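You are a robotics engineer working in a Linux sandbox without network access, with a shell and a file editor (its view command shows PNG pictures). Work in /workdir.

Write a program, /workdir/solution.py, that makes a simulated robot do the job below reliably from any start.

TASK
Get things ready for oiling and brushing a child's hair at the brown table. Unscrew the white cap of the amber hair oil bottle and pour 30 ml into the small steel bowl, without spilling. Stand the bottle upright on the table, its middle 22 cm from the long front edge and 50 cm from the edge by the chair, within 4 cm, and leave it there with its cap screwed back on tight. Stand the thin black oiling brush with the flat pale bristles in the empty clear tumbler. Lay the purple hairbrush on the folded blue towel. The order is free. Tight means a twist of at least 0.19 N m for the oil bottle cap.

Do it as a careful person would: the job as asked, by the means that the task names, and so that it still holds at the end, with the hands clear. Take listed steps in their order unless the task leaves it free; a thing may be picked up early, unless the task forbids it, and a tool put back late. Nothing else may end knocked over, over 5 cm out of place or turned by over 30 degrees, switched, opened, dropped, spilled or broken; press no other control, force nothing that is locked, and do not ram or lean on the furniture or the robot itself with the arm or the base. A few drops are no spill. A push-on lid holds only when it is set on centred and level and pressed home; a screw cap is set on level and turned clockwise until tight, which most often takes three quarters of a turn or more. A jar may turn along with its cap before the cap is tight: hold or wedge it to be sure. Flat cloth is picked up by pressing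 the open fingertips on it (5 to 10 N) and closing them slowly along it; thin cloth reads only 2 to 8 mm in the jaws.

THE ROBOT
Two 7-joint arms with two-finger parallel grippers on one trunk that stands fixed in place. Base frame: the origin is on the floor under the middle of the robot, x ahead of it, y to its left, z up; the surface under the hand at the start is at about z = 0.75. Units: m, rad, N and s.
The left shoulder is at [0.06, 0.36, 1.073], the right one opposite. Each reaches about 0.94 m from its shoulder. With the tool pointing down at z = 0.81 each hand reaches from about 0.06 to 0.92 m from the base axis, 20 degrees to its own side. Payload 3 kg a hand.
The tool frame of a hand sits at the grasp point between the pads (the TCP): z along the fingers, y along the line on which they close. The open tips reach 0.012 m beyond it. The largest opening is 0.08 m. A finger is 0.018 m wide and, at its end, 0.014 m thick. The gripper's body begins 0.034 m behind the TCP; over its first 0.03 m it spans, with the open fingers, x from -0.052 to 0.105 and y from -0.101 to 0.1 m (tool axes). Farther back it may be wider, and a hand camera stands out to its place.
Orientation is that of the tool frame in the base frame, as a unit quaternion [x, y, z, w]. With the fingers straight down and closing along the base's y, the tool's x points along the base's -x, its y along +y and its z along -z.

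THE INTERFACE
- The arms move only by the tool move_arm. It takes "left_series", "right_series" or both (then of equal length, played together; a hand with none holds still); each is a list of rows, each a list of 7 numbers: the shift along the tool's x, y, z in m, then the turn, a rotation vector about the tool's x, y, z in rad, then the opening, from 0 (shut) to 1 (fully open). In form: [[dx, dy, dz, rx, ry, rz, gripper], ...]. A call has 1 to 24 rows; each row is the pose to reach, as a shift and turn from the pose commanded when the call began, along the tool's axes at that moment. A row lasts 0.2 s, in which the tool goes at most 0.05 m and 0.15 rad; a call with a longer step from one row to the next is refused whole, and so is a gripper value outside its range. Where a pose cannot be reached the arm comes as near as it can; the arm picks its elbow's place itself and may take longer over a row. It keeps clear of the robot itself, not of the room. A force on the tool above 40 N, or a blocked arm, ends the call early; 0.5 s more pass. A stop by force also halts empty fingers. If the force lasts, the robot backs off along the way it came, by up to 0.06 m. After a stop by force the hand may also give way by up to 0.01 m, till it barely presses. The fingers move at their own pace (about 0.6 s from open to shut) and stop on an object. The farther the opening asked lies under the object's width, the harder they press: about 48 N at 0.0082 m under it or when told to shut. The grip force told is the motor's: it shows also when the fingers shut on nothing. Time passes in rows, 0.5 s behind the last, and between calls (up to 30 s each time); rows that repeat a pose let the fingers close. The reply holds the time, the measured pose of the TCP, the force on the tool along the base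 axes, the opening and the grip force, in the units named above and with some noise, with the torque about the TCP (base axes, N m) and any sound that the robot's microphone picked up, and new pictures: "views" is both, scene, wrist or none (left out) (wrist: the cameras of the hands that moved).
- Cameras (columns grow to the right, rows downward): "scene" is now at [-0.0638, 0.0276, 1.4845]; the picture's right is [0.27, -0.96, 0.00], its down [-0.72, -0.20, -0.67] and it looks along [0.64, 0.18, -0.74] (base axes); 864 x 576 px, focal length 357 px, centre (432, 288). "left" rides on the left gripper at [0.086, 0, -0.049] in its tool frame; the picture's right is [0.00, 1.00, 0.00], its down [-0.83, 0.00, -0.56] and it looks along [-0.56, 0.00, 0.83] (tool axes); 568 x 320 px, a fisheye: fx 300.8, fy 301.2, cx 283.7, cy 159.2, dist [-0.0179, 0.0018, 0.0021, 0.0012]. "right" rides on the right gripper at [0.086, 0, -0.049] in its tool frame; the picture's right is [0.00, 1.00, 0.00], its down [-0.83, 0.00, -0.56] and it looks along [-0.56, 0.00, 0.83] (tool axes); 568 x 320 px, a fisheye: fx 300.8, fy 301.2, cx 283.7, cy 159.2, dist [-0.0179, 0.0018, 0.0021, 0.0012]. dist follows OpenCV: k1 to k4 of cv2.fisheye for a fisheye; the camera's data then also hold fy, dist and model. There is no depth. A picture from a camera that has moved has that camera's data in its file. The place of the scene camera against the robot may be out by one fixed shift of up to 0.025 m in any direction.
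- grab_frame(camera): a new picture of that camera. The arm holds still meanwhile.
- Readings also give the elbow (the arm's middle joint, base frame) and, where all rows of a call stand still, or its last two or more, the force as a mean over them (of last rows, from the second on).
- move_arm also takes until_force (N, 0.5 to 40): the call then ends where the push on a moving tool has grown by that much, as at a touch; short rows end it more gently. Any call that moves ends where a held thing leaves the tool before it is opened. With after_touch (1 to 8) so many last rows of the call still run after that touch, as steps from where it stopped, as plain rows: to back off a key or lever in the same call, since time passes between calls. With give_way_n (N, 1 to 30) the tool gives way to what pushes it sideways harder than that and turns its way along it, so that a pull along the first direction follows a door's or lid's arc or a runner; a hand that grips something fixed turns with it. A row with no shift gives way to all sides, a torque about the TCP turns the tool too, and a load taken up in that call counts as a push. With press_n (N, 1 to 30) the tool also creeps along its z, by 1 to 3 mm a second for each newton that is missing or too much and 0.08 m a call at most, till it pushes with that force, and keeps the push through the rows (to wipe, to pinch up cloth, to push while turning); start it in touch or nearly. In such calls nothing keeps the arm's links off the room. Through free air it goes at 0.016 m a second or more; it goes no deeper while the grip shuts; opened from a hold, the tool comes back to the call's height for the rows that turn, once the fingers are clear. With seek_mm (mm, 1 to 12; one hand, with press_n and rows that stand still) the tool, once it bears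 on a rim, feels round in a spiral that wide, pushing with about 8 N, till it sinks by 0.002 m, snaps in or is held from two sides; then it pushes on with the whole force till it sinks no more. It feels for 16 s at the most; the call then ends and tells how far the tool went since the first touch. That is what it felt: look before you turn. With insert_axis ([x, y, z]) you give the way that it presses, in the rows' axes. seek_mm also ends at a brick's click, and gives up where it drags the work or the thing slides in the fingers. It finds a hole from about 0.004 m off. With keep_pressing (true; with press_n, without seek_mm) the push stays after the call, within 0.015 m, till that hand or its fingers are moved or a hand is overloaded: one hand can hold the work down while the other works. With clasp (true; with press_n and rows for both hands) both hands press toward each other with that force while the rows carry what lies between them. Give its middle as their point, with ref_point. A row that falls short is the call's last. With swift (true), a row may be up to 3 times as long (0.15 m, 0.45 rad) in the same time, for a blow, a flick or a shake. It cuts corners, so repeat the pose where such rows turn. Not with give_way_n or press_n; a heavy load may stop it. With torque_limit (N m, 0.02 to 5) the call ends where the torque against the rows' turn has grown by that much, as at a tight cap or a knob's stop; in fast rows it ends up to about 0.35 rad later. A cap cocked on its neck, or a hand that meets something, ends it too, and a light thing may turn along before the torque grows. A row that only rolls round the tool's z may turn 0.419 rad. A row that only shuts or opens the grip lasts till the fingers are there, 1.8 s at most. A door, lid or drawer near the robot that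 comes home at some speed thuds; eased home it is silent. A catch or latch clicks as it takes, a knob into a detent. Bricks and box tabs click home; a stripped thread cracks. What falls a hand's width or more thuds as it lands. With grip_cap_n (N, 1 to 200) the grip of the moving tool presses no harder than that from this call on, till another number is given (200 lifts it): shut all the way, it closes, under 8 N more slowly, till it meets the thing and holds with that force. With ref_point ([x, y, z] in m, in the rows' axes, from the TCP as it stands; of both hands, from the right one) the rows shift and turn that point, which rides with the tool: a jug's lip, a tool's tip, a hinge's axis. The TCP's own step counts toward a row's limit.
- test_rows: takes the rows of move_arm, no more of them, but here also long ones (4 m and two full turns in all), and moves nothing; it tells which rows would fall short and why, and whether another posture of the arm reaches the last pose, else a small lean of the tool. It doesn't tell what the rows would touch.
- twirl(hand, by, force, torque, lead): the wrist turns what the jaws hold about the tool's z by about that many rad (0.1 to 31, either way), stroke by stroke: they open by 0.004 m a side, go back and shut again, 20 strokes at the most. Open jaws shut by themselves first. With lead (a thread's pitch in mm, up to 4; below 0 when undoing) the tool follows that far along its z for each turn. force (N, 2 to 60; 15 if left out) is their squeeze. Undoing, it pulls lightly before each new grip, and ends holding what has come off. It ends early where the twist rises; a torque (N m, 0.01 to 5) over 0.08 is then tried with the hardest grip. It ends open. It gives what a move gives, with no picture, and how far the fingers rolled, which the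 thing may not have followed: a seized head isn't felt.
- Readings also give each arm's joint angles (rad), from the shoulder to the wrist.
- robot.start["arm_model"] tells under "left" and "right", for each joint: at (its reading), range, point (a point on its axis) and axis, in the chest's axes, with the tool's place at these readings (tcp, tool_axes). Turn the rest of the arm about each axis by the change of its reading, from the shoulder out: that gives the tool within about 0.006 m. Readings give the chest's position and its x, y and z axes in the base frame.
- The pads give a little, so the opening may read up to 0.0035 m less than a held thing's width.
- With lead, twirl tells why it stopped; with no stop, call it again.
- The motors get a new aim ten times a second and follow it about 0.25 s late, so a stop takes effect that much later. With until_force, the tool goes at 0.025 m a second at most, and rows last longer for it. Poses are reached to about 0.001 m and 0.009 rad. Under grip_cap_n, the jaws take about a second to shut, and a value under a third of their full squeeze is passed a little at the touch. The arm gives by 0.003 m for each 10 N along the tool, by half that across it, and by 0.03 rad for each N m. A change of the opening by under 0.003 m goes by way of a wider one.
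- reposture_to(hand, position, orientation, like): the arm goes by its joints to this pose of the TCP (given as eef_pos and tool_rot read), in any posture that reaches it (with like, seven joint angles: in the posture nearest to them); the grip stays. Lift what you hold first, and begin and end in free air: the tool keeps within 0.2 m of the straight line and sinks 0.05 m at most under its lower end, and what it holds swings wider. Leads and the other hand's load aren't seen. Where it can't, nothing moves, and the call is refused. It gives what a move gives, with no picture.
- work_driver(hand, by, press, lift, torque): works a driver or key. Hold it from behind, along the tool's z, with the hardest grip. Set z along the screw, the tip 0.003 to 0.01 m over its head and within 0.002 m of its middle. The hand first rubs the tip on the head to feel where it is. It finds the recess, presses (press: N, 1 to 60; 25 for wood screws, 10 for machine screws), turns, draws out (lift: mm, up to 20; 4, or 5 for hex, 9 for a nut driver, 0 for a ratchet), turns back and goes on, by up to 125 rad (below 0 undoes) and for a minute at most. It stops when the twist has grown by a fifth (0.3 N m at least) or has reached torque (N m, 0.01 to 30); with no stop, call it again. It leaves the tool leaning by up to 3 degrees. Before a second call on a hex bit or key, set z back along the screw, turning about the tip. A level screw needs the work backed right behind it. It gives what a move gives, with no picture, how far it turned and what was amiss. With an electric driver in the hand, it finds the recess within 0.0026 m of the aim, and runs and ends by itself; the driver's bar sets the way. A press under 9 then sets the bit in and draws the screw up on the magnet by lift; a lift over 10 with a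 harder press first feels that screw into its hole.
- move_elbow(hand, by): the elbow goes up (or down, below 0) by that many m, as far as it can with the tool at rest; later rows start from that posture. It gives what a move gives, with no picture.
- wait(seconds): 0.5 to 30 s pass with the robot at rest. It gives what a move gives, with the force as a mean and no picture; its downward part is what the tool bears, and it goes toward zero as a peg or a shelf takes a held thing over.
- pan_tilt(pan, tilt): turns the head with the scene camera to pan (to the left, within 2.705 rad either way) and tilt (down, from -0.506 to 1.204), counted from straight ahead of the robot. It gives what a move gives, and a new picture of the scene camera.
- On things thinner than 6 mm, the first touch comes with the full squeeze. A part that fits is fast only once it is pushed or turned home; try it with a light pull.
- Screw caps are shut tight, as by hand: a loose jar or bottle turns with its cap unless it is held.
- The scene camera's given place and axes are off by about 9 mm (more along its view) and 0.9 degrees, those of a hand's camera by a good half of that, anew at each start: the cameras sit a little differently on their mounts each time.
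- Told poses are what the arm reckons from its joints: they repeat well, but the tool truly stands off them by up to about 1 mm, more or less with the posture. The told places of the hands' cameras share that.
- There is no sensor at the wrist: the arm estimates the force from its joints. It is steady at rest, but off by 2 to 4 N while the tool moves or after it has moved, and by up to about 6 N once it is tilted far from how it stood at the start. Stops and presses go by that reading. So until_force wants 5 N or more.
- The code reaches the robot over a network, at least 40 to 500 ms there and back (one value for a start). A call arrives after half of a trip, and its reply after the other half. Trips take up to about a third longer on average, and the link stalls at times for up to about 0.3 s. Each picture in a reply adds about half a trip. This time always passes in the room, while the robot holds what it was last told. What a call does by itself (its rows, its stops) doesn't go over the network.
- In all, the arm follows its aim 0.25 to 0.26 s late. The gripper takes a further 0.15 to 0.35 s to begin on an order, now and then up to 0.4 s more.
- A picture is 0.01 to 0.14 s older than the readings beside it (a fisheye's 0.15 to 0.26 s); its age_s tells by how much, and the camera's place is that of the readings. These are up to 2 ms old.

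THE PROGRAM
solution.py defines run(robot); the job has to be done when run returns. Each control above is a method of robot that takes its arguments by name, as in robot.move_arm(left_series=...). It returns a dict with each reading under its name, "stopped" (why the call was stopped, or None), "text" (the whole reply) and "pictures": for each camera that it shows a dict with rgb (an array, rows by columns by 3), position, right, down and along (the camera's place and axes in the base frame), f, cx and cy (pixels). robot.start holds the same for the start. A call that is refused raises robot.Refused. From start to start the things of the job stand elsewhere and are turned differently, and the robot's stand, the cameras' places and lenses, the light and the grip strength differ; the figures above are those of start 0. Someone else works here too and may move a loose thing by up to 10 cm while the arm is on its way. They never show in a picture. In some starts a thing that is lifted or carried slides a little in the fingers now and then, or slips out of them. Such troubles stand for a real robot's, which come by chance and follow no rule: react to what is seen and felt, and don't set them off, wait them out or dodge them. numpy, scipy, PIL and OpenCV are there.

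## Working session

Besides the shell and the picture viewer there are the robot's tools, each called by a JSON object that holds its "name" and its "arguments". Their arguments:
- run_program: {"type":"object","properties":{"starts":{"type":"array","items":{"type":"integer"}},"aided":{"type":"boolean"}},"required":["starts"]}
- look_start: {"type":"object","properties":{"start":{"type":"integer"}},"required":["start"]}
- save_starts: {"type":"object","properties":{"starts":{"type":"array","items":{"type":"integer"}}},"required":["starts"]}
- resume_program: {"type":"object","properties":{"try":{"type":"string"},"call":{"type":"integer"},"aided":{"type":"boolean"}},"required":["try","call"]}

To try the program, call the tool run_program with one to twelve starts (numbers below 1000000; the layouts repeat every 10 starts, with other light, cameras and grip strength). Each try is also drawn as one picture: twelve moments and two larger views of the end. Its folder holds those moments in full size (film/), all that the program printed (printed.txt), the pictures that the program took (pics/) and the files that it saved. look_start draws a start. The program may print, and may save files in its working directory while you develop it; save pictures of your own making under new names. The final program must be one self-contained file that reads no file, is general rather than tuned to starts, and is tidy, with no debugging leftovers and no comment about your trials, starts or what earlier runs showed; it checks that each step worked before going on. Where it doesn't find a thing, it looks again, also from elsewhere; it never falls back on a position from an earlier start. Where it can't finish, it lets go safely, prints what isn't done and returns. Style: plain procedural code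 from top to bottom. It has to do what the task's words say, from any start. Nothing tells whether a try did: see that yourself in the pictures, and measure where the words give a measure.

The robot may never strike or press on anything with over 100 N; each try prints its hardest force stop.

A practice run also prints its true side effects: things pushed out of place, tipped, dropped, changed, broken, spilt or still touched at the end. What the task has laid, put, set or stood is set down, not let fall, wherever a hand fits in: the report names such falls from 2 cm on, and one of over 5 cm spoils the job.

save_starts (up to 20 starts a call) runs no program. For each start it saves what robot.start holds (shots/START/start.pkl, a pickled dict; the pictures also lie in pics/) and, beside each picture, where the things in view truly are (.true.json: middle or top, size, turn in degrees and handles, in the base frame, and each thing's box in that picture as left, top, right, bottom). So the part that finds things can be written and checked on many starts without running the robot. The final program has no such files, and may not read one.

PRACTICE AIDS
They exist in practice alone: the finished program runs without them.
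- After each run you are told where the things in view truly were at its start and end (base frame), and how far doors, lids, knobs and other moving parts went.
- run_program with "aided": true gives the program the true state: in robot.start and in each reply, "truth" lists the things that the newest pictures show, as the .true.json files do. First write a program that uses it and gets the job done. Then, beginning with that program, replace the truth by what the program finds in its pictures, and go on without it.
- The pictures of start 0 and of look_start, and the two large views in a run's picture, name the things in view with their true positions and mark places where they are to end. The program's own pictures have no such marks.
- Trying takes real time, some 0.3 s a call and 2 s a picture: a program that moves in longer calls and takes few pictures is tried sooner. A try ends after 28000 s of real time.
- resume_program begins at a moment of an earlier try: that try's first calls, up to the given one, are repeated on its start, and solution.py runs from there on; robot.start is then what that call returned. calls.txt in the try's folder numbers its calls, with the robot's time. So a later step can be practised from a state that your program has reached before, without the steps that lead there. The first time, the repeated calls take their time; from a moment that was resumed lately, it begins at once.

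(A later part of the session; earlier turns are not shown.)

```bash
cd /workdir && ls && wc -l src/*.py && cat src/a_head.py src/b_cam.py src/c_find.py
```

```text
base.py
build.sh
dev.py
devlog.py
dl.sh
ed.py
exp1.py
exp2.py
exp3.py
exp4.py
exp5.py
kin.py
mont.py
pics
runs
shots
show.py
solution.py
src
start0
summ.py
t1.py
t10.py
t11.py
t12.py
t13.py
t14.py
t15.py
t16.py
t17.py
t18.py
t19.py
t2.py
t20.py
t21.py
t22.py
t23.py
t24.py
t25.py
t26.py
t2b.py
t3.py
t30.py
t31.py
t4.py
t5.py
t6.py
t7.py
t8.py
t9.py
v
v_cam.py
x1.py
x2.py
x3.py
x4.py
x5.py
   32 src/a_head.py
  217 src/b_cam.py
  180 src/c_find.py
  156 src/d_fit.py
  195 src/e_move.py
   69 src/f_look.py
  168 src/g_brush.py
  448 src/h_oil.py
   63 src/i_run.py
 1528 total
"""Gets a table ready for oiling and brushing hair.

The hand cameras survey the table.  The hairbrush then goes onto the towel and the oiling
brush into the tumbler.  Last, the left hand passes the bottle to the right hand, unscrews the
cap and watches the bowl while the right hand pours, screws the cap back on and stands the
bottle on its place.  Units are m, s, N and ml; angles are in degrees unless named otherwise.
"""
import re

import cv2
import numpy as np
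from scipy.optimize import least_squares
from scipy.spatial.transform import Rotation as Rot

TABLE = 0.75
OIL_WANTED = 30.0
BOTTLE_PLACE = np.array([0.22, 0.497])      # from the front edge and from the edge by the chair
UP = np.array([0.0, 0.0, 1.0])
HANDS = ('left', 'right')

NOW = {}        # the newest readings
GRIP = {}       # the opening last asked of each hand
HELD = {}       # what each hand has taken, and the pose in which it took it
MOUNT = {}      # shift and turn of each hand camera against its told pose
PLACES = {}     # x, y and heading of the things, as last seen
VIEWS = {}      # the view in which each thing was last looked at closely
DONE = set()    # the parts of the task that are done


class Trouble(Exception):
    """A step could not be done."""


# ---------------------------------------------------------------- cameras

def ramp(values, none, full):
    return np.clip((values - none) / (full - none), 0, 1).astype(np.float32)


def softened(errors):
    """Errors shrunk so that gross ones count little in a least-squares fit."""
    return np.sign(errors) * np.sqrt(np.log1p(errors ** 2))


def above_surroundings(values, spread):
    """How far values lie above the median round them; this takes out glare and shadow."""
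    coded = np.clip(values * 127 / spread + 128, 0, 255).astype(np.uint8)
    return values - (cv2.medianBlur(coded, 121) - 127.5) * spread / 127


def make_view(hand, picture, readings):
    """A hand camera's picture with its told pose, its lens and its maps of the telling colours."""
    rgb = np.ascontiguousarray(picture['rgb']).astype(np.float32)
    logs = np.log(cv2.GaussianBlur(rgb, (0, 0), 0.7) + 10)
    red, blue = logs[..., 0] - logs[..., 1], logs[..., 2] - logs[..., 1]
    light = logs.mean(2) - np.median(logs[:230].mean(2))
    grey = ramp(np.abs(red), 0.17, 0.07) * ramp(np.abs(blue + 0.03), 0.25, 0.15)
    lighter, redder = above_surroundings(light, 2.0), above_surroundings(red, 0.5)
    axes = np.array([picture['right'], picture['down'], picture['along']]).T
    return dict(hand=hand, rgb=rgb, opening=readings[hand + '_opening'],
                tcp=np.array(readings[hand + '_eef_pos'], float),
                tool=Rot.from_quat(readings[hand + '_tool_rot']).as_matrix(),
                told_at=np.array(picture['position'], float), told_axes=Rot.from_matrix(axes).as_matrix(),
                focal=np.array([picture['f'], picture['fy']]),
                centre=np.array([picture['cx'], picture['cy']]), dist=np.array(picture['dist'], float),
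                light=light, grey=grey, pale=ramp(light, -0.1, 0.8) * ramp(red, 0.25, 0.12),
                black=grey * ramp(redder, -0.02, -0.09) * ramp(lighter, 0.45, 0.2),
                bristly=ramp(lighter, 0.15, 0.6) * ramp(red, 0.25, 0.12), hollow=ramp(light, -0.3, -1.3),
                purple=ramp(red, 0.05, 0.2) * ramp(blue, 0.1, 0.4),
                blue=ramp(red, -0.04, -0.16) * ramp(blue, 0.1, 0.25),
                amber=ramp(red, 0.28, 0.44) * ramp(blue, -0.28, -0.55),
                wood=ramp(red, 0.08, 0.15) * ramp(blue, -0.5, -0.35) * ramp(light, 0.7, 0.4),
                oil=-blue - 0.7 * red, hidden=np.zeros_like(light))


def hide_hairbrush(view):
    """Marks the part of a view that the hairbrush covers as telling nothing."""
    purple = cv2.morphologyEx((view['purple'] > 0.5).astype(np.uint8), cv2.MORPH_OPEN, np.ones((3, 3)))
    if purple.any():
        cv2.fillConvexPoly(view['hidden'], cv2.convexHull(cv2.findNonZero(purple)), 1.0)
        view['hidden'] = cv2.dilate(view['hidden'], np.ones((11, 11)))


def camera_pose(view, mount=None):
    """Place and axes of the camera, corrected for how it sits on its mount."""
    mount = MOUNT[view['hand']] if mount is None else mount
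    axes = view['told_axes']
    return view['told_at'] + axes @ mount[:3], axes @ Rot.from_rotvec(mount[3:]).as_matrix()


def lens_factor(view, angle):
    a2, k = angle * angle, view['dist']
    return 1 + a2 * (k[0] + a2 * (k[1] + a2 * (k[2] + a2 * k[3])))


def project(view, points, mount=None):
    """Pixels of base-frame points."""
    at, axes = camera_pose(view, mount)
    local = (np.asarray(points) - at) @ axes
    off_axis = np.hypot(local[..., 0], local[..., 1]) + 1e-12
    angle = np.arctan2(off_axis, local[..., 2])
    scale = angle * lens_factor(view, np.minimum(angle, 1.3)) / off_axis
    return view['centre'] + view['focal'] * local[..., :2] * scale[..., None]


def sample(image, pixels):
    """Values of an image at sub-pixel places."""
    flat = np.asarray(pixels, np.float32).reshape(-1, 2)
    padded = np.resize(flat, (len(flat) // 1024 + 1, 1024, 2))
    values = cv2.remap(image, padded, None, cv2.INTER_LINEAR, borderMode=cv2.BORDER_REPLICATE)
    return values.reshape(-1, *image.shape[2:])[:len(flat)].reshape(pixels.shape[:-1] + image.shape[2:])


def in_picture(view, pixels):
    return ((pixels > 2) & (pixels < np.array(view['rgb'].shape[1::-1]) - 3)).all(-1)


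def finger_corners(view):
    """Base-frame places of the corners where the black pads meet the grey fingers."""
    side = view['opening'] / 2 + 0.00985
    return view['tcp'] + np.array([[0.009, -side, -0.00406], [0.009, side, -0.00406]]) @ view['tool'].T


def in_sight(view, pixels):
    """Inside the picture and not behind the hand's own fingers."""
    (left, row), (right, _) = project(view, finger_corners(view))
    u, below = pixels[..., 0], pixels[..., 1] - row
    outside = np.maximum(left - u, u - right)
    return in_picture(view, pixels) & ~((below > -45) & (outside > -54) & (outside < 65 + 1.2 * below))


def grid(centre, half, cell):
    """Square-celled grid of base x (rows) and y (columns) round a centre."""
    counts = np.round(np.broadcast_to(half, 2) / cell)
    xs, ys = (centre[i] + np.arange(-counts[i], counts[i] + 1) * cell for i in (0, 1))
    return np.stack(np.meshgrid(xs, ys, indexing='ij'), -1)


def lifted(xy, z):
    xy = np.asarray(xy, float)[..., :2]
    return np.concatenate([xy, np.broadcast_to(z, xy.shape[:-1])[..., None]], -1)


def plan_view(view, kind, cells, z):
    """One of a view's maps laid onto the level plane at height z, and how well it is seen there."""
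    points = lifted(cells, z)
    pixels = project(view, points)
    rays = camera_pose(view)[0] - points
    steepness = rays[..., 2] / np.linalg.norm(rays, axis=-1)
    seen = in_sight(view, pixels) * (1 - sample(view['hidden'], pixels))
    return sample(view[kind], pixels), seen * ramp(steepness, 0.45, 1.0) ** 2


def peak_offset(three):
    """Sub-sample place of a peak from the three values round it."""
    return 0.5 * (three[0] - three[2]) / np.minimum(three[0] - 2 * three[1] + three[2], -1e-9)


def best_match(image, patch):
    """Sub-pixel row and column of a patch's best place in an image, its score and its sharpness."""
    score = cv2.matchTemplate(image, patch, cv2.TM_CCOEFF_NORMED)
    r, c = np.unravel_index(score.argmax(), score.shape)
    if not (0 < r < score.shape[0] - 1 and 0 < c < score.shape[1] - 1):
        return None, 0, 0
    near = score[r - 1:r + 2, c - 1:c + 2]
    twist = (near[0, 0] + near[2, 2] - near[0, 2] - near[2, 0]) / 4
    bend = -np.array([[np.diff(near[:, 1], 2)[0], twist], [twist, np.diff(near[1], 2)[0]]])
    slope = np.array([near[2, 1] - near[0, 1], near[1, 2] - near[1, 0]]) / 2
    sharpness = np.linalg.eigvalsh(bend)[0]
    if sharpness < 0.01:
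        return None, 0, 0
    return np.array([r, c]) + np.linalg.solve(bend, slope), score[r, c], sharpness


def see_finger_corners(views):
    """Pixels of the two finger corners in one camera's views, or None."""
    steady = np.median([view['rgb'].mean(2) for view in views], axis=0).astype(np.float32)
    down, across = np.mgrid[-8:9, -8:9]
    found = []
    for side, guess in zip((1, -1), project(views[0], finger_corners(views[0]))):
        inside_pad = np.minimum(0.927 * side * across + 0.375 * down, 0.809 * side * across - 0.588 * down)
        u, v = np.round(guess).astype(int) - 50
        place, score, _ = best_match(steady[v:v + 101, u:u + 101], ramp(inside_pad, 1, -1))
        if score < 0.8:
            return None
        found.append(place[::-1] + (u + 8, v + 8))
    return np.array(found)


def match_views(views, reach):
    """Pairs of rays, in their cameras' axes, to the same small marks on the table."""
    cell, half = 0.0015, 8
    span = half + reach
    cells = grid((0.6, 0.0), (0.3, 0.55), cell)
    maps = []
    for view in views:
        light, weight = plan_view(view, 'light', cells, TABLE)
        seen = cv2.erode((weight > 0.2).astype(np.uint8), np.ones((2 * span + 1,) * 2), borderValue=0)
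        maps.append((light - cv2.GaussianBlur(light, (0, 0), 6), seen))
    poses = [camera_pose(view) for view in views]
    index, rays = [], []
    for i, (first, seen) in enumerate(maps):
        corners = cv2.goodFeaturesToTrack(first, 200, 0.002, 8, mask=seen, blockSize=9)
        for c, r in [] if corners is None else corners[:, 0].astype(int):
            for j, (second, also_seen) in enumerate(maps):
                if j == i or not also_seen[r, c]:
                    continue
                place, score, sharpness = best_match(second[r - span:r + span + 1, c - span:c + span + 1],
                                                     first[r - half:r + half + 1, c - half:c + half + 1])
                if score > 0.8 and sharpness > 0.035:
                    spots = cells[r, c], cells[r, c] + (place - reach) * cell
                    index.append((i, j))
                    rays.append([(lifted(spot, TABLE) - poses[k][0]) @ poses[k][1]
                                 for k, spot in zip((i, j), spots)])
    return np.array(index, int).reshape(-1, 2), np.array(rays).reshape(-1, 2, 3)


def calibrate(views):
    """Finds how the cameras sit on the hands, from the fingers and from marks seen in several views."""
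    own = {hand: [view for view in views if view['hand'] == hand] for hand in HANDS}
    corners = {hand: see_finger_corners(own[hand]) for hand in HANDS}

    def misfit(x):
        mounts = dict(zip(HANDS, x.reshape(2, 6)))
        poses = [camera_pose(view, mounts[view['hand']]) for view in views]
        at, axes = (np.array(part)[index] for part in zip(*poses))
        ways = np.einsum('nsij,nsj->nsi', axes, rays)
        slope = ways[..., :2] / ways[..., 2:]
        spots = at[..., :2] + slope * (TABLE - at[..., 2:])
        gap, parallax = spots[:, 0] - spots[:, 1], slope[:, 0] - slope[:, 1]
        size = np.linalg.norm(parallax, axis=1) + 1e-9
        across = (gap[:, 0] * parallax[:, 1] - gap[:, 1] * parallax[:, 0]) / size
        along = (gap * parallax).sum(1) / size + 0.002 * size
        marks = np.r_[across, along * 0.001 / np.hypot(0.001, 0.006 * size)] / 0.001
        parts = [softened(marks) * np.sqrt(100 / (len(index) + 100)), x / 0.007]
        for hand in HANDS:
            if corners[hand] is not None:
                pixels = [project(view, finger_corners(view), mounts[hand]) for view in own[hand]]
                parts.append((np.mean(pixels, axis=0) - corners[hand]).ravel() / 0.5)
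        return np.concatenate(parts)

    index, rays = np.zeros((0, 2), int), np.zeros((0, 2, 3))
    for reach in (None, 8, 4):
        if reach:
            index, rays = match_views(views, reach)
        fit = least_squares(misfit, np.r_[MOUNT['left'], MOUNT['right']], x_scale=0.005, max_nfev=40)
        MOUNT.update(zip(HANDS, fit.x.reshape(2, 6)))
    return len(index) > 100 and all(corners[hand] is not None for hand in HANDS)


# ---------------------------------------------------------------- finding things on the table

def sides(xs, half_widths, inset=0.0, count=12):
    """Points along both sides of a shape that is symmetric about its x axis."""
    x = np.linspace(xs[0], xs[-1], count)
    y = np.interp(x, xs, half_widths) - inset
    return np.r_[np.c_[x, y], np.c_[x, -y]]


def box(x0, x1, half_width, count=8):
    ends = sides([-half_width, half_width], [(x1 - x0) / 2] * 2, count=count)[:, ::-1] + ((x0 + x1) / 2, 0)
    return np.r_[sides([x0, x1], [half_width] * 2, count=count), ends]


def ring(radius, count=32):
    angles = np.arange(count) * 2 * np.pi / count
    return radius * np.c_[np.cos(angles), np.sin(angles)]


def corner(inset):
    """Points along the table's front and right edges, as seen from the bottle's place on it."""
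    return np.r_[np.c_[np.full(40, inset), np.linspace(0.03, 0.9, 40)],
                 np.c_[np.linspace(0.03, 0.45, 40), np.full(40, inset)]] - BOTTLE_PLACE


HANDLE = [-0.105, -0.07, -0.02, 0.005], [0.0125, 0.014, 0.0115, 0.027]
PADDLE = [0.02, 0.055, 0.10], [0.03, 0.034, 0.027]
TAIL = [-0.08, 0.02, 0.043, 0.052], [0.003, 0.006, 0.017, 0.017]

# For each thing: the headings to try, the least score that counts as found, and what it looks
# like from above: (colour map, height, points in its own axes, weight).  Its x points to its head.
LOOKS = {
    'table': (np.arange(-12, 13, 2), 0.4, [
        ('wood', TABLE, corner(0.004), 0.5), ('wood', TABLE, corner(0.02), 0.5),
        ('wood', TABLE, corner(-0.004), -0.5), ('wood', TABLE, corner(-0.02), -0.5)]),
    'towel': (np.arange(0, 180, 10), 0.5, [
        ('blue', 0.8, box(-0.09, 0.09, 0.06), 0.5), ('blue', 0.8, box(-0.11, 0.11, 0.08), 0.5),
        ('blue', 0.8, box(-0.125, 0.125, 0.094), -0.3), ('blue', 0.8, box(-0.145, 0.145, 0.114), -0.3)]),
    'hairbrush': (np.arange(0, 360, 6), 0.45, [
        ('purple', 0.763, sides(*HANDLE, 0.003), 0.7), ('purple', 0.763, sides(*HANDLE, -0.003), -0.7),
        ('purple', 0.763, sides(*PADDLE, 0.003), 0.15), ('purple', 0.763, sides(*PADDLE, -0.004), -0.15),
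        ('purple', 0.763, np.array([[-0.113, 0.0]]), 0.15), ('purple', 0.763, np.array([[-0.121, 0.0]]), -0.15)]),
    'oiling brush': (np.arange(0, 360, 5), 0.4, [
        ('bristly', 0.754, box(0.059, 0.081, 0.014, 4), 0.5), ('bristly', 0.754, box(0.053, 0.087, 0.02, 4), -0.5),
        ('black', 0.754, sides(*TAIL, 0.0025), 0.5), ('black', 0.754, sides(*TAIL, -0.003), -0.5)]),
    'bottle': ([0], 0.57, [
        ('amber', 0.845, ring(0.019), 0.7), ('amber', 0.845, ring(0.028), -0.5),
        ('pale', 0.878, ring(0.009), 0.6), ('pale', 0.878, ring(0.018), -0.4)]),
    'open bottle': ([0], 0.42, [
        ('amber', 0.845, ring(0.019), 0.8), ('amber', 0.845, ring(0.028), -0.6), ('hollow', 0.872, ring(0.004), 0.2)]),
    'cap': ([0], 0.87, [
        ('bristly', 0.764, np.r_[ring(0.004, 8), ring(0.009, 16)], 1.0), ('bristly', 0.764, ring(0.021), -1.0)]),
    'fallen bottle': (np.arange(0, 360, 8), 0.45, [
        ('amber', 0.772, box(0.02, 0.035, 0.016, 4), 0.4), ('amber', 0.772, box(-0.057, -0.052, 0.016, 4), 0.2),
        ('amber', 0.772, box(-0.068, 0.06, 0.028), -0.5),
        ('pale', 0.772, box(0.051, 0.065, 0.008, 4), 0.4), ('pale', 0.772, box(0.042, 0.075, 0.018, 4), -0.4)]),
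    'bowl': ([0], 0.45, [
        ('grey', 0.788, ring(0.037), 0.6), ('grey', 0.788, ring(0.02), 0.4), ('grey', 0.788, ring(0.045), -0.6),
        ('grey', 0.788, ring(0.055), -0.4)]),
    'tumbler': ([0], 0.55, None),
}
TOWEL_THICKNESS = 0.055


def looks(name):
    return LOOKS['open bottle' if name == 'bottle' and 'cap' not in DONE else name]


def turned(points, heading):
    c, s = np.cos(np.radians(heading)), np.sin(np.radians(heading))
    x, y = np.moveaxis(np.asarray(points, float)[..., :2], -1, 0)
    return np.stack([c * x - s * y, s * x + c * y], -1)


def fused(views, kind, cells, z):
    """The views' joint map of one colour on a level plane, times how surely it is seen; and that."""
    maps, weights = (np.array(part) for part in zip(*[plan_view(view, kind, cells, z) for view in views]))
    sure = np.minimum(weights.sum(0) / 0.05, 1)
    mean = (maps * weights).sum(0) / (weights.sum(0) + 1e-6)
    return cv2.GaussianBlur(np.dstack([mean * sure, sure]).astype(np.float32), (0, 0), 0.8)


def best_place(views, layers, centre, half, headings, cell, stride):
    """Slides and turns a thing's look over an area; gives the best place and its score."""
    edge = int(max(np.linalg.norm(layer[2], axis=1).max() for layer in layers) / cell) + 2
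    cells = grid(centre, np.asarray(half) + edge * cell, cell)
    rows, columns = np.array(cells.shape[:2]) - 2 * edge
    maps = {key: fused(views, key[0], cells, key[1]) for key in {layer[:2] for layer in layers}}
    best = None, -np.inf
    for heading in headings:
        score = 0
        for kind, z, points, weight in layers:
            starts = np.round(turned(points, heading) / cell).astype(int) + edge
            total = sum(maps[kind, z][r:r + rows:stride, c:c + columns:stride] for r, c in starts)
            doubt = 0.15 * (len(points) - total[..., 1])
            score = score + weight * (total[..., 0] + doubt * (weight < 0)) / (total[..., 1] + doubt)
        r, c = np.unravel_index(score.argmax(), score.shape)
        if score[r, c] > best[1]:
            best = np.r_[cells[edge + r * stride, edge + c * stride], heading], score[r, c]
    return best


def match(views, name, centre=(0.58, 0.0), half=(0.4, 0.72), lift=0.0):
    """The place and heading in an area at which a thing fits the views best, and its score."""
    if name == 'tumbler':
        return match_tumbler(views, centre, half)
    headings = looks(name)[0]
    layers = [(kind, z + lift, points, weight) for kind, z, points, weight in looks(name)[2]]
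    cell = 0.004 if name in ('table', 'towel') else 0.002
    place, _ = best_place(views, layers, centre, half, headings, cell, 2)
    near = np.unique(place[2] + np.ptp(headings[:2]) * np.linspace(-1, 1, 13))
    return best_place(views, layers, place, 5 * cell, near, cell / 2, 1)


def match_tumbler(views, centre, half):
    """The clear tumbler shows from above as a thin dark ring: its rim."""
    cell, size = 0.001, 39
    cells = grid(centre, np.asarray(half) + 0.045, cell)
    scores = []
    for view in views:
        light, weight = plan_view(view, 'light', cells, 0.842)
        light = cv2.GaussianBlur(light, (0, 0), 0.8)
        score = np.zeros_like(light)
        for way in ring(1.0, 36)[:18]:
            r, c = np.round(3.4 * way).astype(int)
            beside = np.minimum(np.roll(light, (r, c), (0, 1)), np.roll(light, (-r, -c), (0, 1)))
            line = cv2.dilate(ramp(beside - light, 0.02, 0.15) * (weight > 0.2), np.ones((3, 3)))
            r, c = np.round(size * way).astype(int)
            score += np.roll(line, (r, c), (0, 1)) + np.roll(line, (-r, -c), (0, 1))
        scores.append(cv2.dilate(score / 36, np.ones((3, 3))))
    joint = cv2.GaussianBlur(np.sort(scores, axis=0)[-2:].mean(0), (0, 0), 1.0)
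    best = np.unravel_index(joint.argmax(), joint.shape)
    return np.r_[cells[best], 0.0], joint[best]


def find(views, name):
    """Notes where on the table the views show a thing; tells whether they do."""
    area = {'table': ((0.58, 0.0), (0.25, 0.3)), 'cap': ((0.56, 0.0), (0.26, 0.55))}.get(name, ())
    lifts = np.linspace(0, TOWEL_THICKNESS, 3) if name == 'hairbrush' else [0.0]
    place, score = max((match(views, name, *area, lift=lift) for lift in lifts), key=lambda found: found[1])
    PLACES.pop(name, None)
    if score > looks(name)[1]:
        PLACES[name] = place
    return name in PLACES


def over_towel(points, margin=0.0):
    offsets = turned(points[..., :2] - PLACES['towel'][:2], -PLACES['towel'][2])
    return (np.abs(offsets) < np.array([0.119, 0.088]) - margin).all(-1)


def towel_misfit(view):
    """The area (m2) in which a view past the held hairbrush disagrees with the towel's noted place."""
    hide_hairbrush(view)
    cells = grid(PLACES['towel'], 0.2, 0.002)
    blue, weight = plan_view(view, 'blue', cells, 0.8)
    wrong = np.where(blue > 0.5, ~over_towel(cells, -0.018), over_towel(cells, 0.018))
    return (wrong & (weight > 0.01)).sum() * 0.002 ** 2


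def lift_of(name, along=0.0):
    """How high the towel props up the hairbrush, so far along it, when it lies wholly or partly on it."""
    if name != 'hairbrush' or 'towel' not in PLACES:
        return 0.0
    steps, balance = np.arange(-0.115, 0.116, 0.005), 0.02
    propped = steps[over_towel(PLACES[name][:2] + steps[:, None] * turned((1, 0), PLACES[name][2]), 0.008)]
    if len(propped) == 0:
        return 0.0
    edge = propped[np.abs(propped - balance).argmin()]
    foot = -0.115 * np.sign(edge - balance)
    return TOWEL_THICKNESS * (1.0 if abs(edge - balance) < 0.003 else (along - foot) / (edge - foot))


def darkened(before, after):
    """The share of the tumbler's inside that has grown darker between two views from one place."""
    cells = grid(PLACES['tumbler'], 0.028, 0.001)
    old, new = (cv2.GaussianBlur(plan_view(view, 'light', cells, 0.815)[0], (0, 0), 1.0) for view in (before, after))
    return (old - new > 0.15).mean()
```

```bash
cd /workdir && cat src/d_fit.py src/e_move.py src/f_look.py
```

```text
# ---------------------------------------------------------------- fitting round things closely

# Profiles (height along the axis, radius) and the colour map that each part shows up in.
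SHOULDER = 'amber', [(0.078, 0.0213), (0.094, 0.0213), (0.099, 0.0203), (0.102, 0.018), (0.105, 0.0125)]
MOUTH = 'hollow', [(0.1215, 0), (0.1215, 0.0081), (0.122, 0.0081), (0.122, 0)]
CAP = 'pale', [(0.108, 0), (0.108, 0.012), (0.129, 0.012), (0.13, 0.011), (0.13, 0)]
BOWL_WALL = np.array([(0.002, 0.008), (0.002, 0.02), (0.006, 0.026), (0.012, 0.029), (0.02, 0.0325), (0.03, 0.037)])


def outline(profile, eye):
    """Points of a turned part on its outline as seen from eye, and their outward directions."""
    corners = np.array(profile, float)
    line = np.concatenate([np.linspace(a, b, int(np.linalg.norm(b - a) / 0.003) + 1, endpoint=False)
                           for a, b in zip(corners, corners[1:])] + [corners[-1:]])
    middle, step = (line[1:] + line[:-1]) / 2, np.diff(line, axis=0)
    step /= np.linalg.norm(step, axis=1, keepdims=True)
    spokes = ring(1.0, 72)
    points = lifted(middle[:, 1, None, None] * spokes, middle[:, :1])
    normals = lifted(step[:, 0, None, None] * spokes, -step[:, 1:])
    facing = ((eye - points) * normals).sum(-1)
    found = []
    for axis, other in ((0, lifted(line[1:, 1, None, None] * spokes, line[1:, :1])), (1, None)):
        beyond = np.roll(facing, -1, axis)
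        share = (np.abs(facing) / (np.abs(facing) + np.abs(beyond) + 1e-12))[..., None]
        flips = facing * beyond < 0
        if axis == 0:
            flips[-1] = False
        else:
            other = points + share * (np.roll(points, -1, 1) - points)
        found.append((other[flips], (normals + share * (np.roll(normals, -1, axis) - normals))[flips]))
    points, ways = (np.concatenate(part) for part in zip(*found))
    return points, ways / np.linalg.norm(ways, axis=1, keepdims=True)


def find_edges(view, kind, points, ways, reach):
    """Where the picture has the edges that are expected at these points: pixels, normals, found."""
    pixels = project(view, points)
    normals = (project(view, points + 0.0005 * ways) - pixels) / 0.0005
    scale = np.linalg.norm(normals, axis=1)
    normals /= scale[:, None]
    span = np.maximum(scale * reach, 2.0)
    steps = np.arange(-2 * int(span.max()) - 6, 2 * int(span.max()) + 7) / 2
    lines = pixels[:, None] + steps[:, None] * normals[:, None]
    beside = normals[:, None, ::-1] * (1, -1)
    colour = sum(sample(view['rgb'], lines + k * beside) for k in (-1, 0, 1)) / 3
    shows = sample(view[kind], lines)
    strength = (np.linalg.norm(colour[:, 6:-4] - colour[:, 4:-6], axis=-1)
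                + np.linalg.norm(colour[:, 7:-3] - colour[:, 3:-7], axis=-1))
    drop = shows[:, :-10] - shows[:, 10:]
    rating = np.sqrt(strength) * np.clip(drop, 0, 0.5) * (np.abs(steps[5:-5]) <= span[:, None])
    rows, best = np.arange(len(points)), np.clip(rating.argmax(1), 1, rating.shape[1] - 2)
    offset = steps[5 + best] + np.clip(peak_offset([strength[rows, best + k] for k in (-1, 0, 1)]), -1, 1) / 2
    found = (drop[rows, best] > 0.25) & (strength[rows, best] > 6)
    return pixels + offset[:, None] * normals, normals, found


def fit_round(views, parts, base, axes, freedom, reaches=(0.006, 0.003, 0.0015, 0.001)):
    """Moves a round thing until its outline lies on the edges in the pictures.

    Its axis is the z of axes, through base.  Freedom tells how far it may be off, in shifts along
    and turns (rad) about these axes.  Gives the new base and axes and the share of the outline found.
    """
    def moved(x):
        turn = axes @ Rot.from_rotvec(x[3:] * freedom[3:]).as_matrix()
        return base + axes @ (x[:3] * freedom[:3]) + (axes - turn) @ middle, turn

    def gaps(x):
        at, turn = moved(x)
        return np.concatenate([((project(view, at + points @ turn.T) - edges) * normals).sum(1)
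                               for view, points, edges, normals in marks])

    freedom, x = np.array(freedom, float), np.zeros(6)
    middle = np.mean([corner[0] for _, profile in parts for corner in profile]) * UP
    for reach in reaches:
        at, turn = moved(x)
        marks, expected = [], 1
        for view in views:
            for kind, profile in parts:
                points, ways = outline(profile, (camera_pose(view)[0] - at) @ turn)
                shown = in_picture(view, project(view, at + points @ turn.T))
                if shown.any():
                    points, ways = points[shown], ways[shown]
                    edges, normals, found = find_edges(view, kind, at + points @ turn.T, ways @ turn.T, reach)
                    marks.append((view, points[found], edges[found], normals[found]))
                    expected += len(points)
        if sum(len(mark[1]) for mark in marks) < 12:
            return base, axes, 0.0
        slack = 0.6 + reach / 0.002
        x = least_squares(lambda x: np.r_[softened(gaps(x) / slack) * slack / 2, x], x).x
    return *moved(x), (np.abs(gaps(x)) < 1.5).sum() / expected


def arc(view, centre, middle, half):
    """Level directions on an arc round a centre; its middle is counted from the side far from the camera."""
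    away = centre[:2] - camera_pose(view)[0][:2]
    return turned((1, 0), np.degrees(np.arctan2(away[1], away[0])) + middle + np.linspace(-half, half, 51))


def fit_bowl(view, centre):
    """The bowl's middle, from the bright line of its near rim; None if that is not close by."""
    spokes = arc(view, centre, 180, 85)
    for half, cell in ((0.008, 0.0005), (0.001, 0.0001)):
        places = grid(centre, half, cell).reshape(-1, 1, 2)
        rim, outside = (sample(view['light'], project(view, lifted(places + radius * spokes, 0.7875)))
                        for radius in (0.041, 0.043))
        score = np.clip(rim - outside, -0.3, 0.3).mean(1)
        centre = places[score.argmax(), 0]
    return centre if score.max() > 0.1 else None


def oil_in_bowl(view, centre):
    """The oil in the bowl in ml, from how far up the far wall its tint reaches."""
    seen_at = BOWL_WALL @ (0.8, 1)
    steps = np.arange(seen_at[0], seen_at[-1], 0.0002)
    height, radius = (np.interp(steps, seen_at, column) for column in BOWL_WALL.T)
    wall = lifted(centre + radius[:, None, None] * arc(view, centre, 0, 80), TABLE + height[:, None])
    tint = sample(view['oil'], project(view, wall)).mean(1)
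    drop = np.convolve(tint, np.r_[-np.ones(15), 0, np.ones(15)] / 15, 'valid')
    volume = np.cumsum(np.pi * radius ** 2 * np.gradient(height)) * 1e6
    return volume[drop.argmax() + 15] if drop.max() > 0.018 else 0.0



def cap_edges(view, centre, axes):
    """The edges that a loose cap with these axes shows in a view: their offsets and their normals."""
    eye = (camera_pose(view)[0] - centre) @ axes
    points, ways = outline([(-0.011, 0), *((z, 0.012) for z in np.linspace(-0.011, 0.011, 30)), (0.011, 0)], eye)
    spokes = lifted(ring(1.0, 48), 0)
    points = np.r_[points, 0.012 * spokes + np.sign(eye[2]) * 0.011 * UP] @ axes.T
    pixels = project(view, centre + points)
    normals = project(view, centre + points + 0.0005 * np.r_[ways, spokes] @ axes.T) - pixels
    return points, normals / np.linalg.norm(normals, axis=1, keepdims=True)


def fit_loose_cap(views, near):
    """The loose cap's middle; whether it is 'upright', 'upturned' or 'lying'; and its axis's heading if it lies."""
    spots = grid(near, 0.007, 0.001).reshape(-1, 1, 2)
    places = np.concatenate([lifted(spots, z) for z in (0.7595, 0.761, 0.7625)])
    logs = [np.log(cv2.GaussianBlur(view['rgb'], (0, 0), 0.8) + 10) for view in views]
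    fits = []
    for heading in (None, *range(0, 180, 10)):
        axes = np.eye(3) if heading is None else np.c_[UP, np.cross(toward(heading), UP), toward(heading)]
        score = 0
        for view, picture in zip(views, logs):
            points, normals = cap_edges(view, places.mean((0, 1)), axes)
            pixels = project(view, places + points)
            step = sample(picture, pixels + 1.5 * normals) - sample(picture, pixels - 1.5 * normals)
            score = score + ramp(np.linalg.norm(step, axis=-1), 0.1, 0.3).mean(1) / len(views)
        fits.append((score.max(), places[score.argmax(), 0], heading))
    score, centre, heading = max(fits, key=lambda fit: fit[0])
    if score < 0.45:
        raise Trouble('the cap is not to be made out')
    rim, inside = (np.mean([sample(view['light'], project(view, lifted(centre[:2] + ring(radius), 0.772)))
                            for view in views]) for radius in (0.0108, 0.005))
    return centre, 'lying' if heading is not None else 'upturned' if rim - inside > 0.2 else 'upright', heading

# ---------------------------------------------------------------- moving the arms

LEVEL = np.array([[0.0, 0, 1], [0, -1, 0], [1, 0, 0]])      # tool axes with the fingers ahead, camera on top
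SIDE = {'left': 1, 'right': -1}
OTHER = {'left': 'right', 'right': 'left'}
CRUISE = 0.97       # a hand at this height clears everything on the table

# Outlines and heights of the things that a hand must keep clear of.
SOLIDS = {
    'bottle': (ring(0.022, 16), (0.76, 0.79, 0.82, 0.85, 0.88)),
    'fallen bottle': (box(-0.061, 0.069, 0.022), (0.77, 0.794)),
    'bowl': (ring(0.042), (0.77, 0.788)),
    'tumbler': (ring(0.04), (0.76, 0.8, 0.842)),
    'towel': (box(-0.119, 0.119, 0.088, 16), (0.77, 0.805)),
    'hairbrush': (np.r_[sides(*HANDLE), sides(*PADDLE)], (0.76, 0.785)),
    'cap': (ring(0.013, 8), (0.76, 0.772)),
    'standing brush': (ring(0.075), (0.87, 0.905)),
}


def note(reply):
    NOW.update(reply)
    return reply


def pose(hand):
    return np.array(NOW[hand + '_eef_pos'], float), Rot.from_quat(NOW[hand + '_tool_rot']).as_matrix()


def holding(hand):
    """The name of what a hand holds, or None."""
    gripping = GRIP[hand] == 0 and NOW[hand + '_opening'] > 0.003
    return HELD[hand][0] if gripping and hand in HELD else None


def tool(heading, pitch=90.0, bank=0.0):
    """Tool axes with the fingers pitched down from a heading; at 90 the camera stands out toward it."""
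    return Rot.from_euler('ZXY', [heading, bank, pitch], degrees=True).as_matrix() @ LEVEL


def toward(heading, distance=1.0):
    return lifted(turned((distance, 0), heading), 0)


def wrapped(angle):
    return (angle + 180) % 360 - 180


def bearing(hand, place):
    """The heading from a hand's shoulder to a place."""
    return np.degrees(np.arctan2(place[1] - 0.36 * SIDE[hand], place[0] - 0.06))


def wrist_middle(hand, place, pitch):
    """The heading of the tool at which the wrist is in the middle of its range."""
    return bearing(hand, place) - SIDE[hand] * (90 + 1.5 * np.clip(pitch, 0, 90))


def angles(hand, place, axes):
    """Heading, pitch and bank of tool axes, with the heading counted within the wrist's range."""
    heading, bank, pitch = Rot.from_matrix(axes @ LEVEL.T).as_euler('ZXY', degrees=True)
    middle = wrist_middle(hand, place, pitch)
    return np.array([middle + wrapped(heading - middle), pitch, bank])


def wrist_strain(hand, place, axes):
    """How much of its range the wrist uses in a pose; beyond 1 the elbow has to swing out."""
    heading, pitch, _ = angles(hand, place, axes)
    return abs(heading - wrist_middle(hand, place, pitch)) / 153


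def path(hand, start, goal, speed):
    """Poses along the straight way between two poses; at speed 1 they are the longest rows allowed."""
    first, last = angles(hand, *start), angles(hand, *goal)
    if Rot.from_matrix(start[1].T @ goal[1]).magnitude() < 0.5:
        last[0] = first[0] + wrapped(last[0] - first[0])
    length = max(np.linalg.norm(goal[0] - start[0]) / 0.045, np.abs(last - first).sum() / 8)
    return [(start[0] + share * (goal[0] - start[0]), tool(*(first + share * (last - first))))
            for share in np.linspace(0, 1, int(length / speed) + 2)[1:]]


def rows(hand, poses):
    here, now = pose(hand)
    return [np.r_[now.T @ (place - here), Rot.from_matrix(now.T @ axes).as_rotvec(), GRIP[hand]].tolist()
            for place, axes in poses]


def in_reach(robot, hand, *goals):
    """Whether a hand can go through these poses, one after the other."""
    poses = [pose(hand)]
    for goal in goals:
        poses += path(hand, poses[-1], goal, 8)
    try:
        return 'every row is in reach' in robot.test_rows(**{hand + '_series': rows(hand, poses[1:25])})['text']
    except robot.Refused:
        return False


def move(robot, goals, speed=1.0, touch=None):
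    """Takes hands straight to their goal poses.  With touch (N) it tells whether they met something."""
    options = {'until_force': touch} if touch else {}
    for _ in range(8):
        paths = {hand: path(hand, pose(hand), goal, speed) for hand, goal in goals.items()}
        count = max(len(poses) for poses in paths.values())
        series = {hand + '_series': rows(hand, (poses + poses[-1:] * count)[:min(count, 24)])
                  for hand, poses in paths.items()}
        stopped = note(robot.move_arm(**series, **options))['stopped']
        if stopped and touch and 'as much as was asked' in stopped:
            return True
        if stopped:
            raise Trouble(stopped)
        if count <= 24:
            break
    for hand, (place, axes) in goals.items():
        here, now = pose(hand)
        if np.linalg.norm(here - place) > 0.012 or Rot.from_matrix(now.T @ axes).magnitude() > 0.08:
            raise Trouble(f'the {hand} hand did not get to its goal')
    return False


def go(robot, hand, place, axes=None, speed=1.0, touch=None):
    return move(robot, {hand: (place, pose(hand)[1] if axes is None else axes)}, speed, touch)


def rise(robot, hand, height, speed=1.0):
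    if pose(hand)[0][2] < height - 0.005:
        go(robot, hand, lifted(pose(hand)[0], height), speed=speed)


def travel(robot, hand, place, axes, height=CRUISE, speed=1.0):
    """Goes to a pose by way of a safe height."""
    rise(robot, hand, height, speed)
    go(robot, hand, lifted(place, max(height, place[2])), axes, speed)
    if place[2] < height:
        go(robot, hand, place, axes, speed)


def lower(robot, hand, place, axes, highest):
    """Goes down gently to a pose or to a touch, which must not come above the height given."""
    for _ in range(3):
        far = pose(hand)[0][2] > highest + 0.006
        touched = far and go(robot, hand, lifted(place, highest + 0.003), axes, touch=6)
        touched = touched or go(robot, hand, place, axes, speed=0.03, touch=6)
        if pose(hand)[0][2] < highest:
            return touched
    raise Trouble(f'something is in the way of the {hand} hand')


def set_grip(robot, hand, opening, force=200):
    """Opens or shuts a hand (0 to 1) and gives the gap between its pads."""
    GRIP[hand] = opening
    note(robot.move_arm(**{hand + '_series': [[0] * 6 + [opening]] * 3}, grip_cap_n=force))
    return NOW[hand + '_opening']


def park(robot, hand):
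    """Takes an empty hand out of the way, with its arm in the posture of the start."""
    place = np.array([0.45, 0.42 * SIDE[hand], 1.1])
    rise(robot, hand, 1.04)
    if in_reach(robot, hand, (place, tool(180))):
        go(robot, hand, place, tool(180))
    try:
        note(robot.reposture_to(hand=hand, position=place.tolist(), orientation=[0.0, 1.0, 0.0, 0.0],
                                like=list(robot.start[hand + '_joint angles'])))
    except robot.Refused:
        go(robot, hand, place, tool(180))


def solid_points(skip):
    points = [np.array([[9.0, 9.0, 0.0]])]
    for name, (outline, heights) in SOLIDS.items():
        if name in PLACES and name != skip:
            spots = PLACES[name][:2] + turned(outline, PLACES[name][2])
            points += [lifted(spots, z + lift_of(name)) for z in heights]
    return np.concatenate(points)


def clearance(place, axes, opening, skip=None):
    """The least gap between a hand in this pose and the things on the table, counted up to 2 cm."""
    points = (solid_points(skip) - place) @ axes
    fingers = 0.04 * opening + 0.02
    boxes = (((-0.036, -0.102, -0.3), (0.036, 0.102, -0.034)), ((-0.054, -0.032, -0.3), (0.106, 0.032, -0.034)),
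             ((-0.055, -0.055, -0.3), (0.055, 0.055, -0.1)), ((-0.01, -fingers, -0.1), (0.01, fingers, 0.012)))
    return min(0.02, *(np.maximum(low - points, points - high).max(1).min() for low, high in boxes))


def choose(robot, options, what):
    """Of the options (cost, hand, poses, choice), the cheapest one whose poses are in reach."""
    easy = [option for option in options if max(wrist_strain(option[1], *goal) for goal in option[2]) <= 1]
    for _, hand, poses, choice in sorted(easy, key=lambda option: option[0])[:24]:
        if in_reach(robot, hand, *poses):
            return choice
    raise Trouble('there is no clear way to ' + what)


# ---------------------------------------------------------------- looking

# Poses (x, y, z, heading, pitch) of the left and the right hand for the survey.
SURVEY = [((0.40, 0.25, 1.06, 180, 80), (0.40, -0.25, 1.06, 180, 80)),
          ((0.50, 0.24, 1.04, 130, 100), (0.50, -0.22, 1.04, 230, 100)),
          ((0.60, 0.30, 1.06, 90, 62), (0.55, -0.32, 1.06, 270, 65)),
          ((0.68, 0.20, 1.08, 20, 62), (0.66, -0.16, 1.08, 340, 62)),
          ((0.70, 0.10, 1.08, 100, 70), (0.48, -0.30, 1.05, 200, 75))]


def look(robot, *hands):
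    """Lets the hands settle and gives their cameras' views."""
    reply = note(robot.move_arm(**{hand + '_series': [[0] * 6 + [GRIP[hand]]] for hand in hands}, views='wrist'))
    return [make_view(hand, reply['pictures'][hand], reply) for hand in hands]


def look_around(robot, hands, attempt):
    """Views of the whole table, from other places at each attempt."""
    shift = toward(120 * attempt, 0.04 * min(attempt, 1))
    views = []
    for hand in hands:
        GRIP[hand] = 1.0
        rise(robot, hand, 1.04)
    for stop in SURVEY:
        move(robot, {hand: (np.array(spot[:3]) + shift, tool(*spot[3:]))
                     for hand, spot in zip(HANDS, stop) if hand in hands})
        views += look(robot, *hands)
    for hand in hands:
        park(robot, hand)
    return views


def survey(robot, attempt):
    """Notes where the things are that are still to be handled."""
    views = look_around(robot, HANDS, attempt)
    if 'cameras' not in DONE and calibrate(views):
        DONE.add('cameras')
    for name in ('table', 'towel', 'hairbrush', 'tumbler', 'oiling brush', 'bowl', 'bottle', 'cap'):
        if name not in DONE:
            find(views, name)
    PLACES.pop('fallen bottle', None)
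    if 'bottle' not in PLACES:
        find(views, 'fallen bottle')


def need(*names):
    for name in names:
        if name not in PLACES:
            raise Trouble(f'the {name} is not to be seen')


def look_again(robot, hand, name, reach=0.14):
    """Notes where a hand's camera shows a thing now; tells whether it has stayed where it was."""
    views = look(robot, hand)
    if name == 'towel':
        hide_hairbrush(views[0])
    before = PLACES[name]
    (near, near_score), (far, far_score) = (match(views, name, before, half, lift_of(name, -0.04))
                                            for half in (0.012, reach))
    place, score = (far, far_score) if far_score > near_score + 0.05 else (near, near_score)
    if score < looks(name)[1]:
        raise Trouble(f'the {name} is no longer to be seen')
    PLACES[name], VIEWS[name] = place, views[0]
    turn = wrapped(2 * (place[2] - before[2])) / 2 if name == 'towel' else wrapped(place[2] - before[2])
    return np.linalg.norm(place[:2] - before[:2]) < 0.015 and abs(turn) < 10
```

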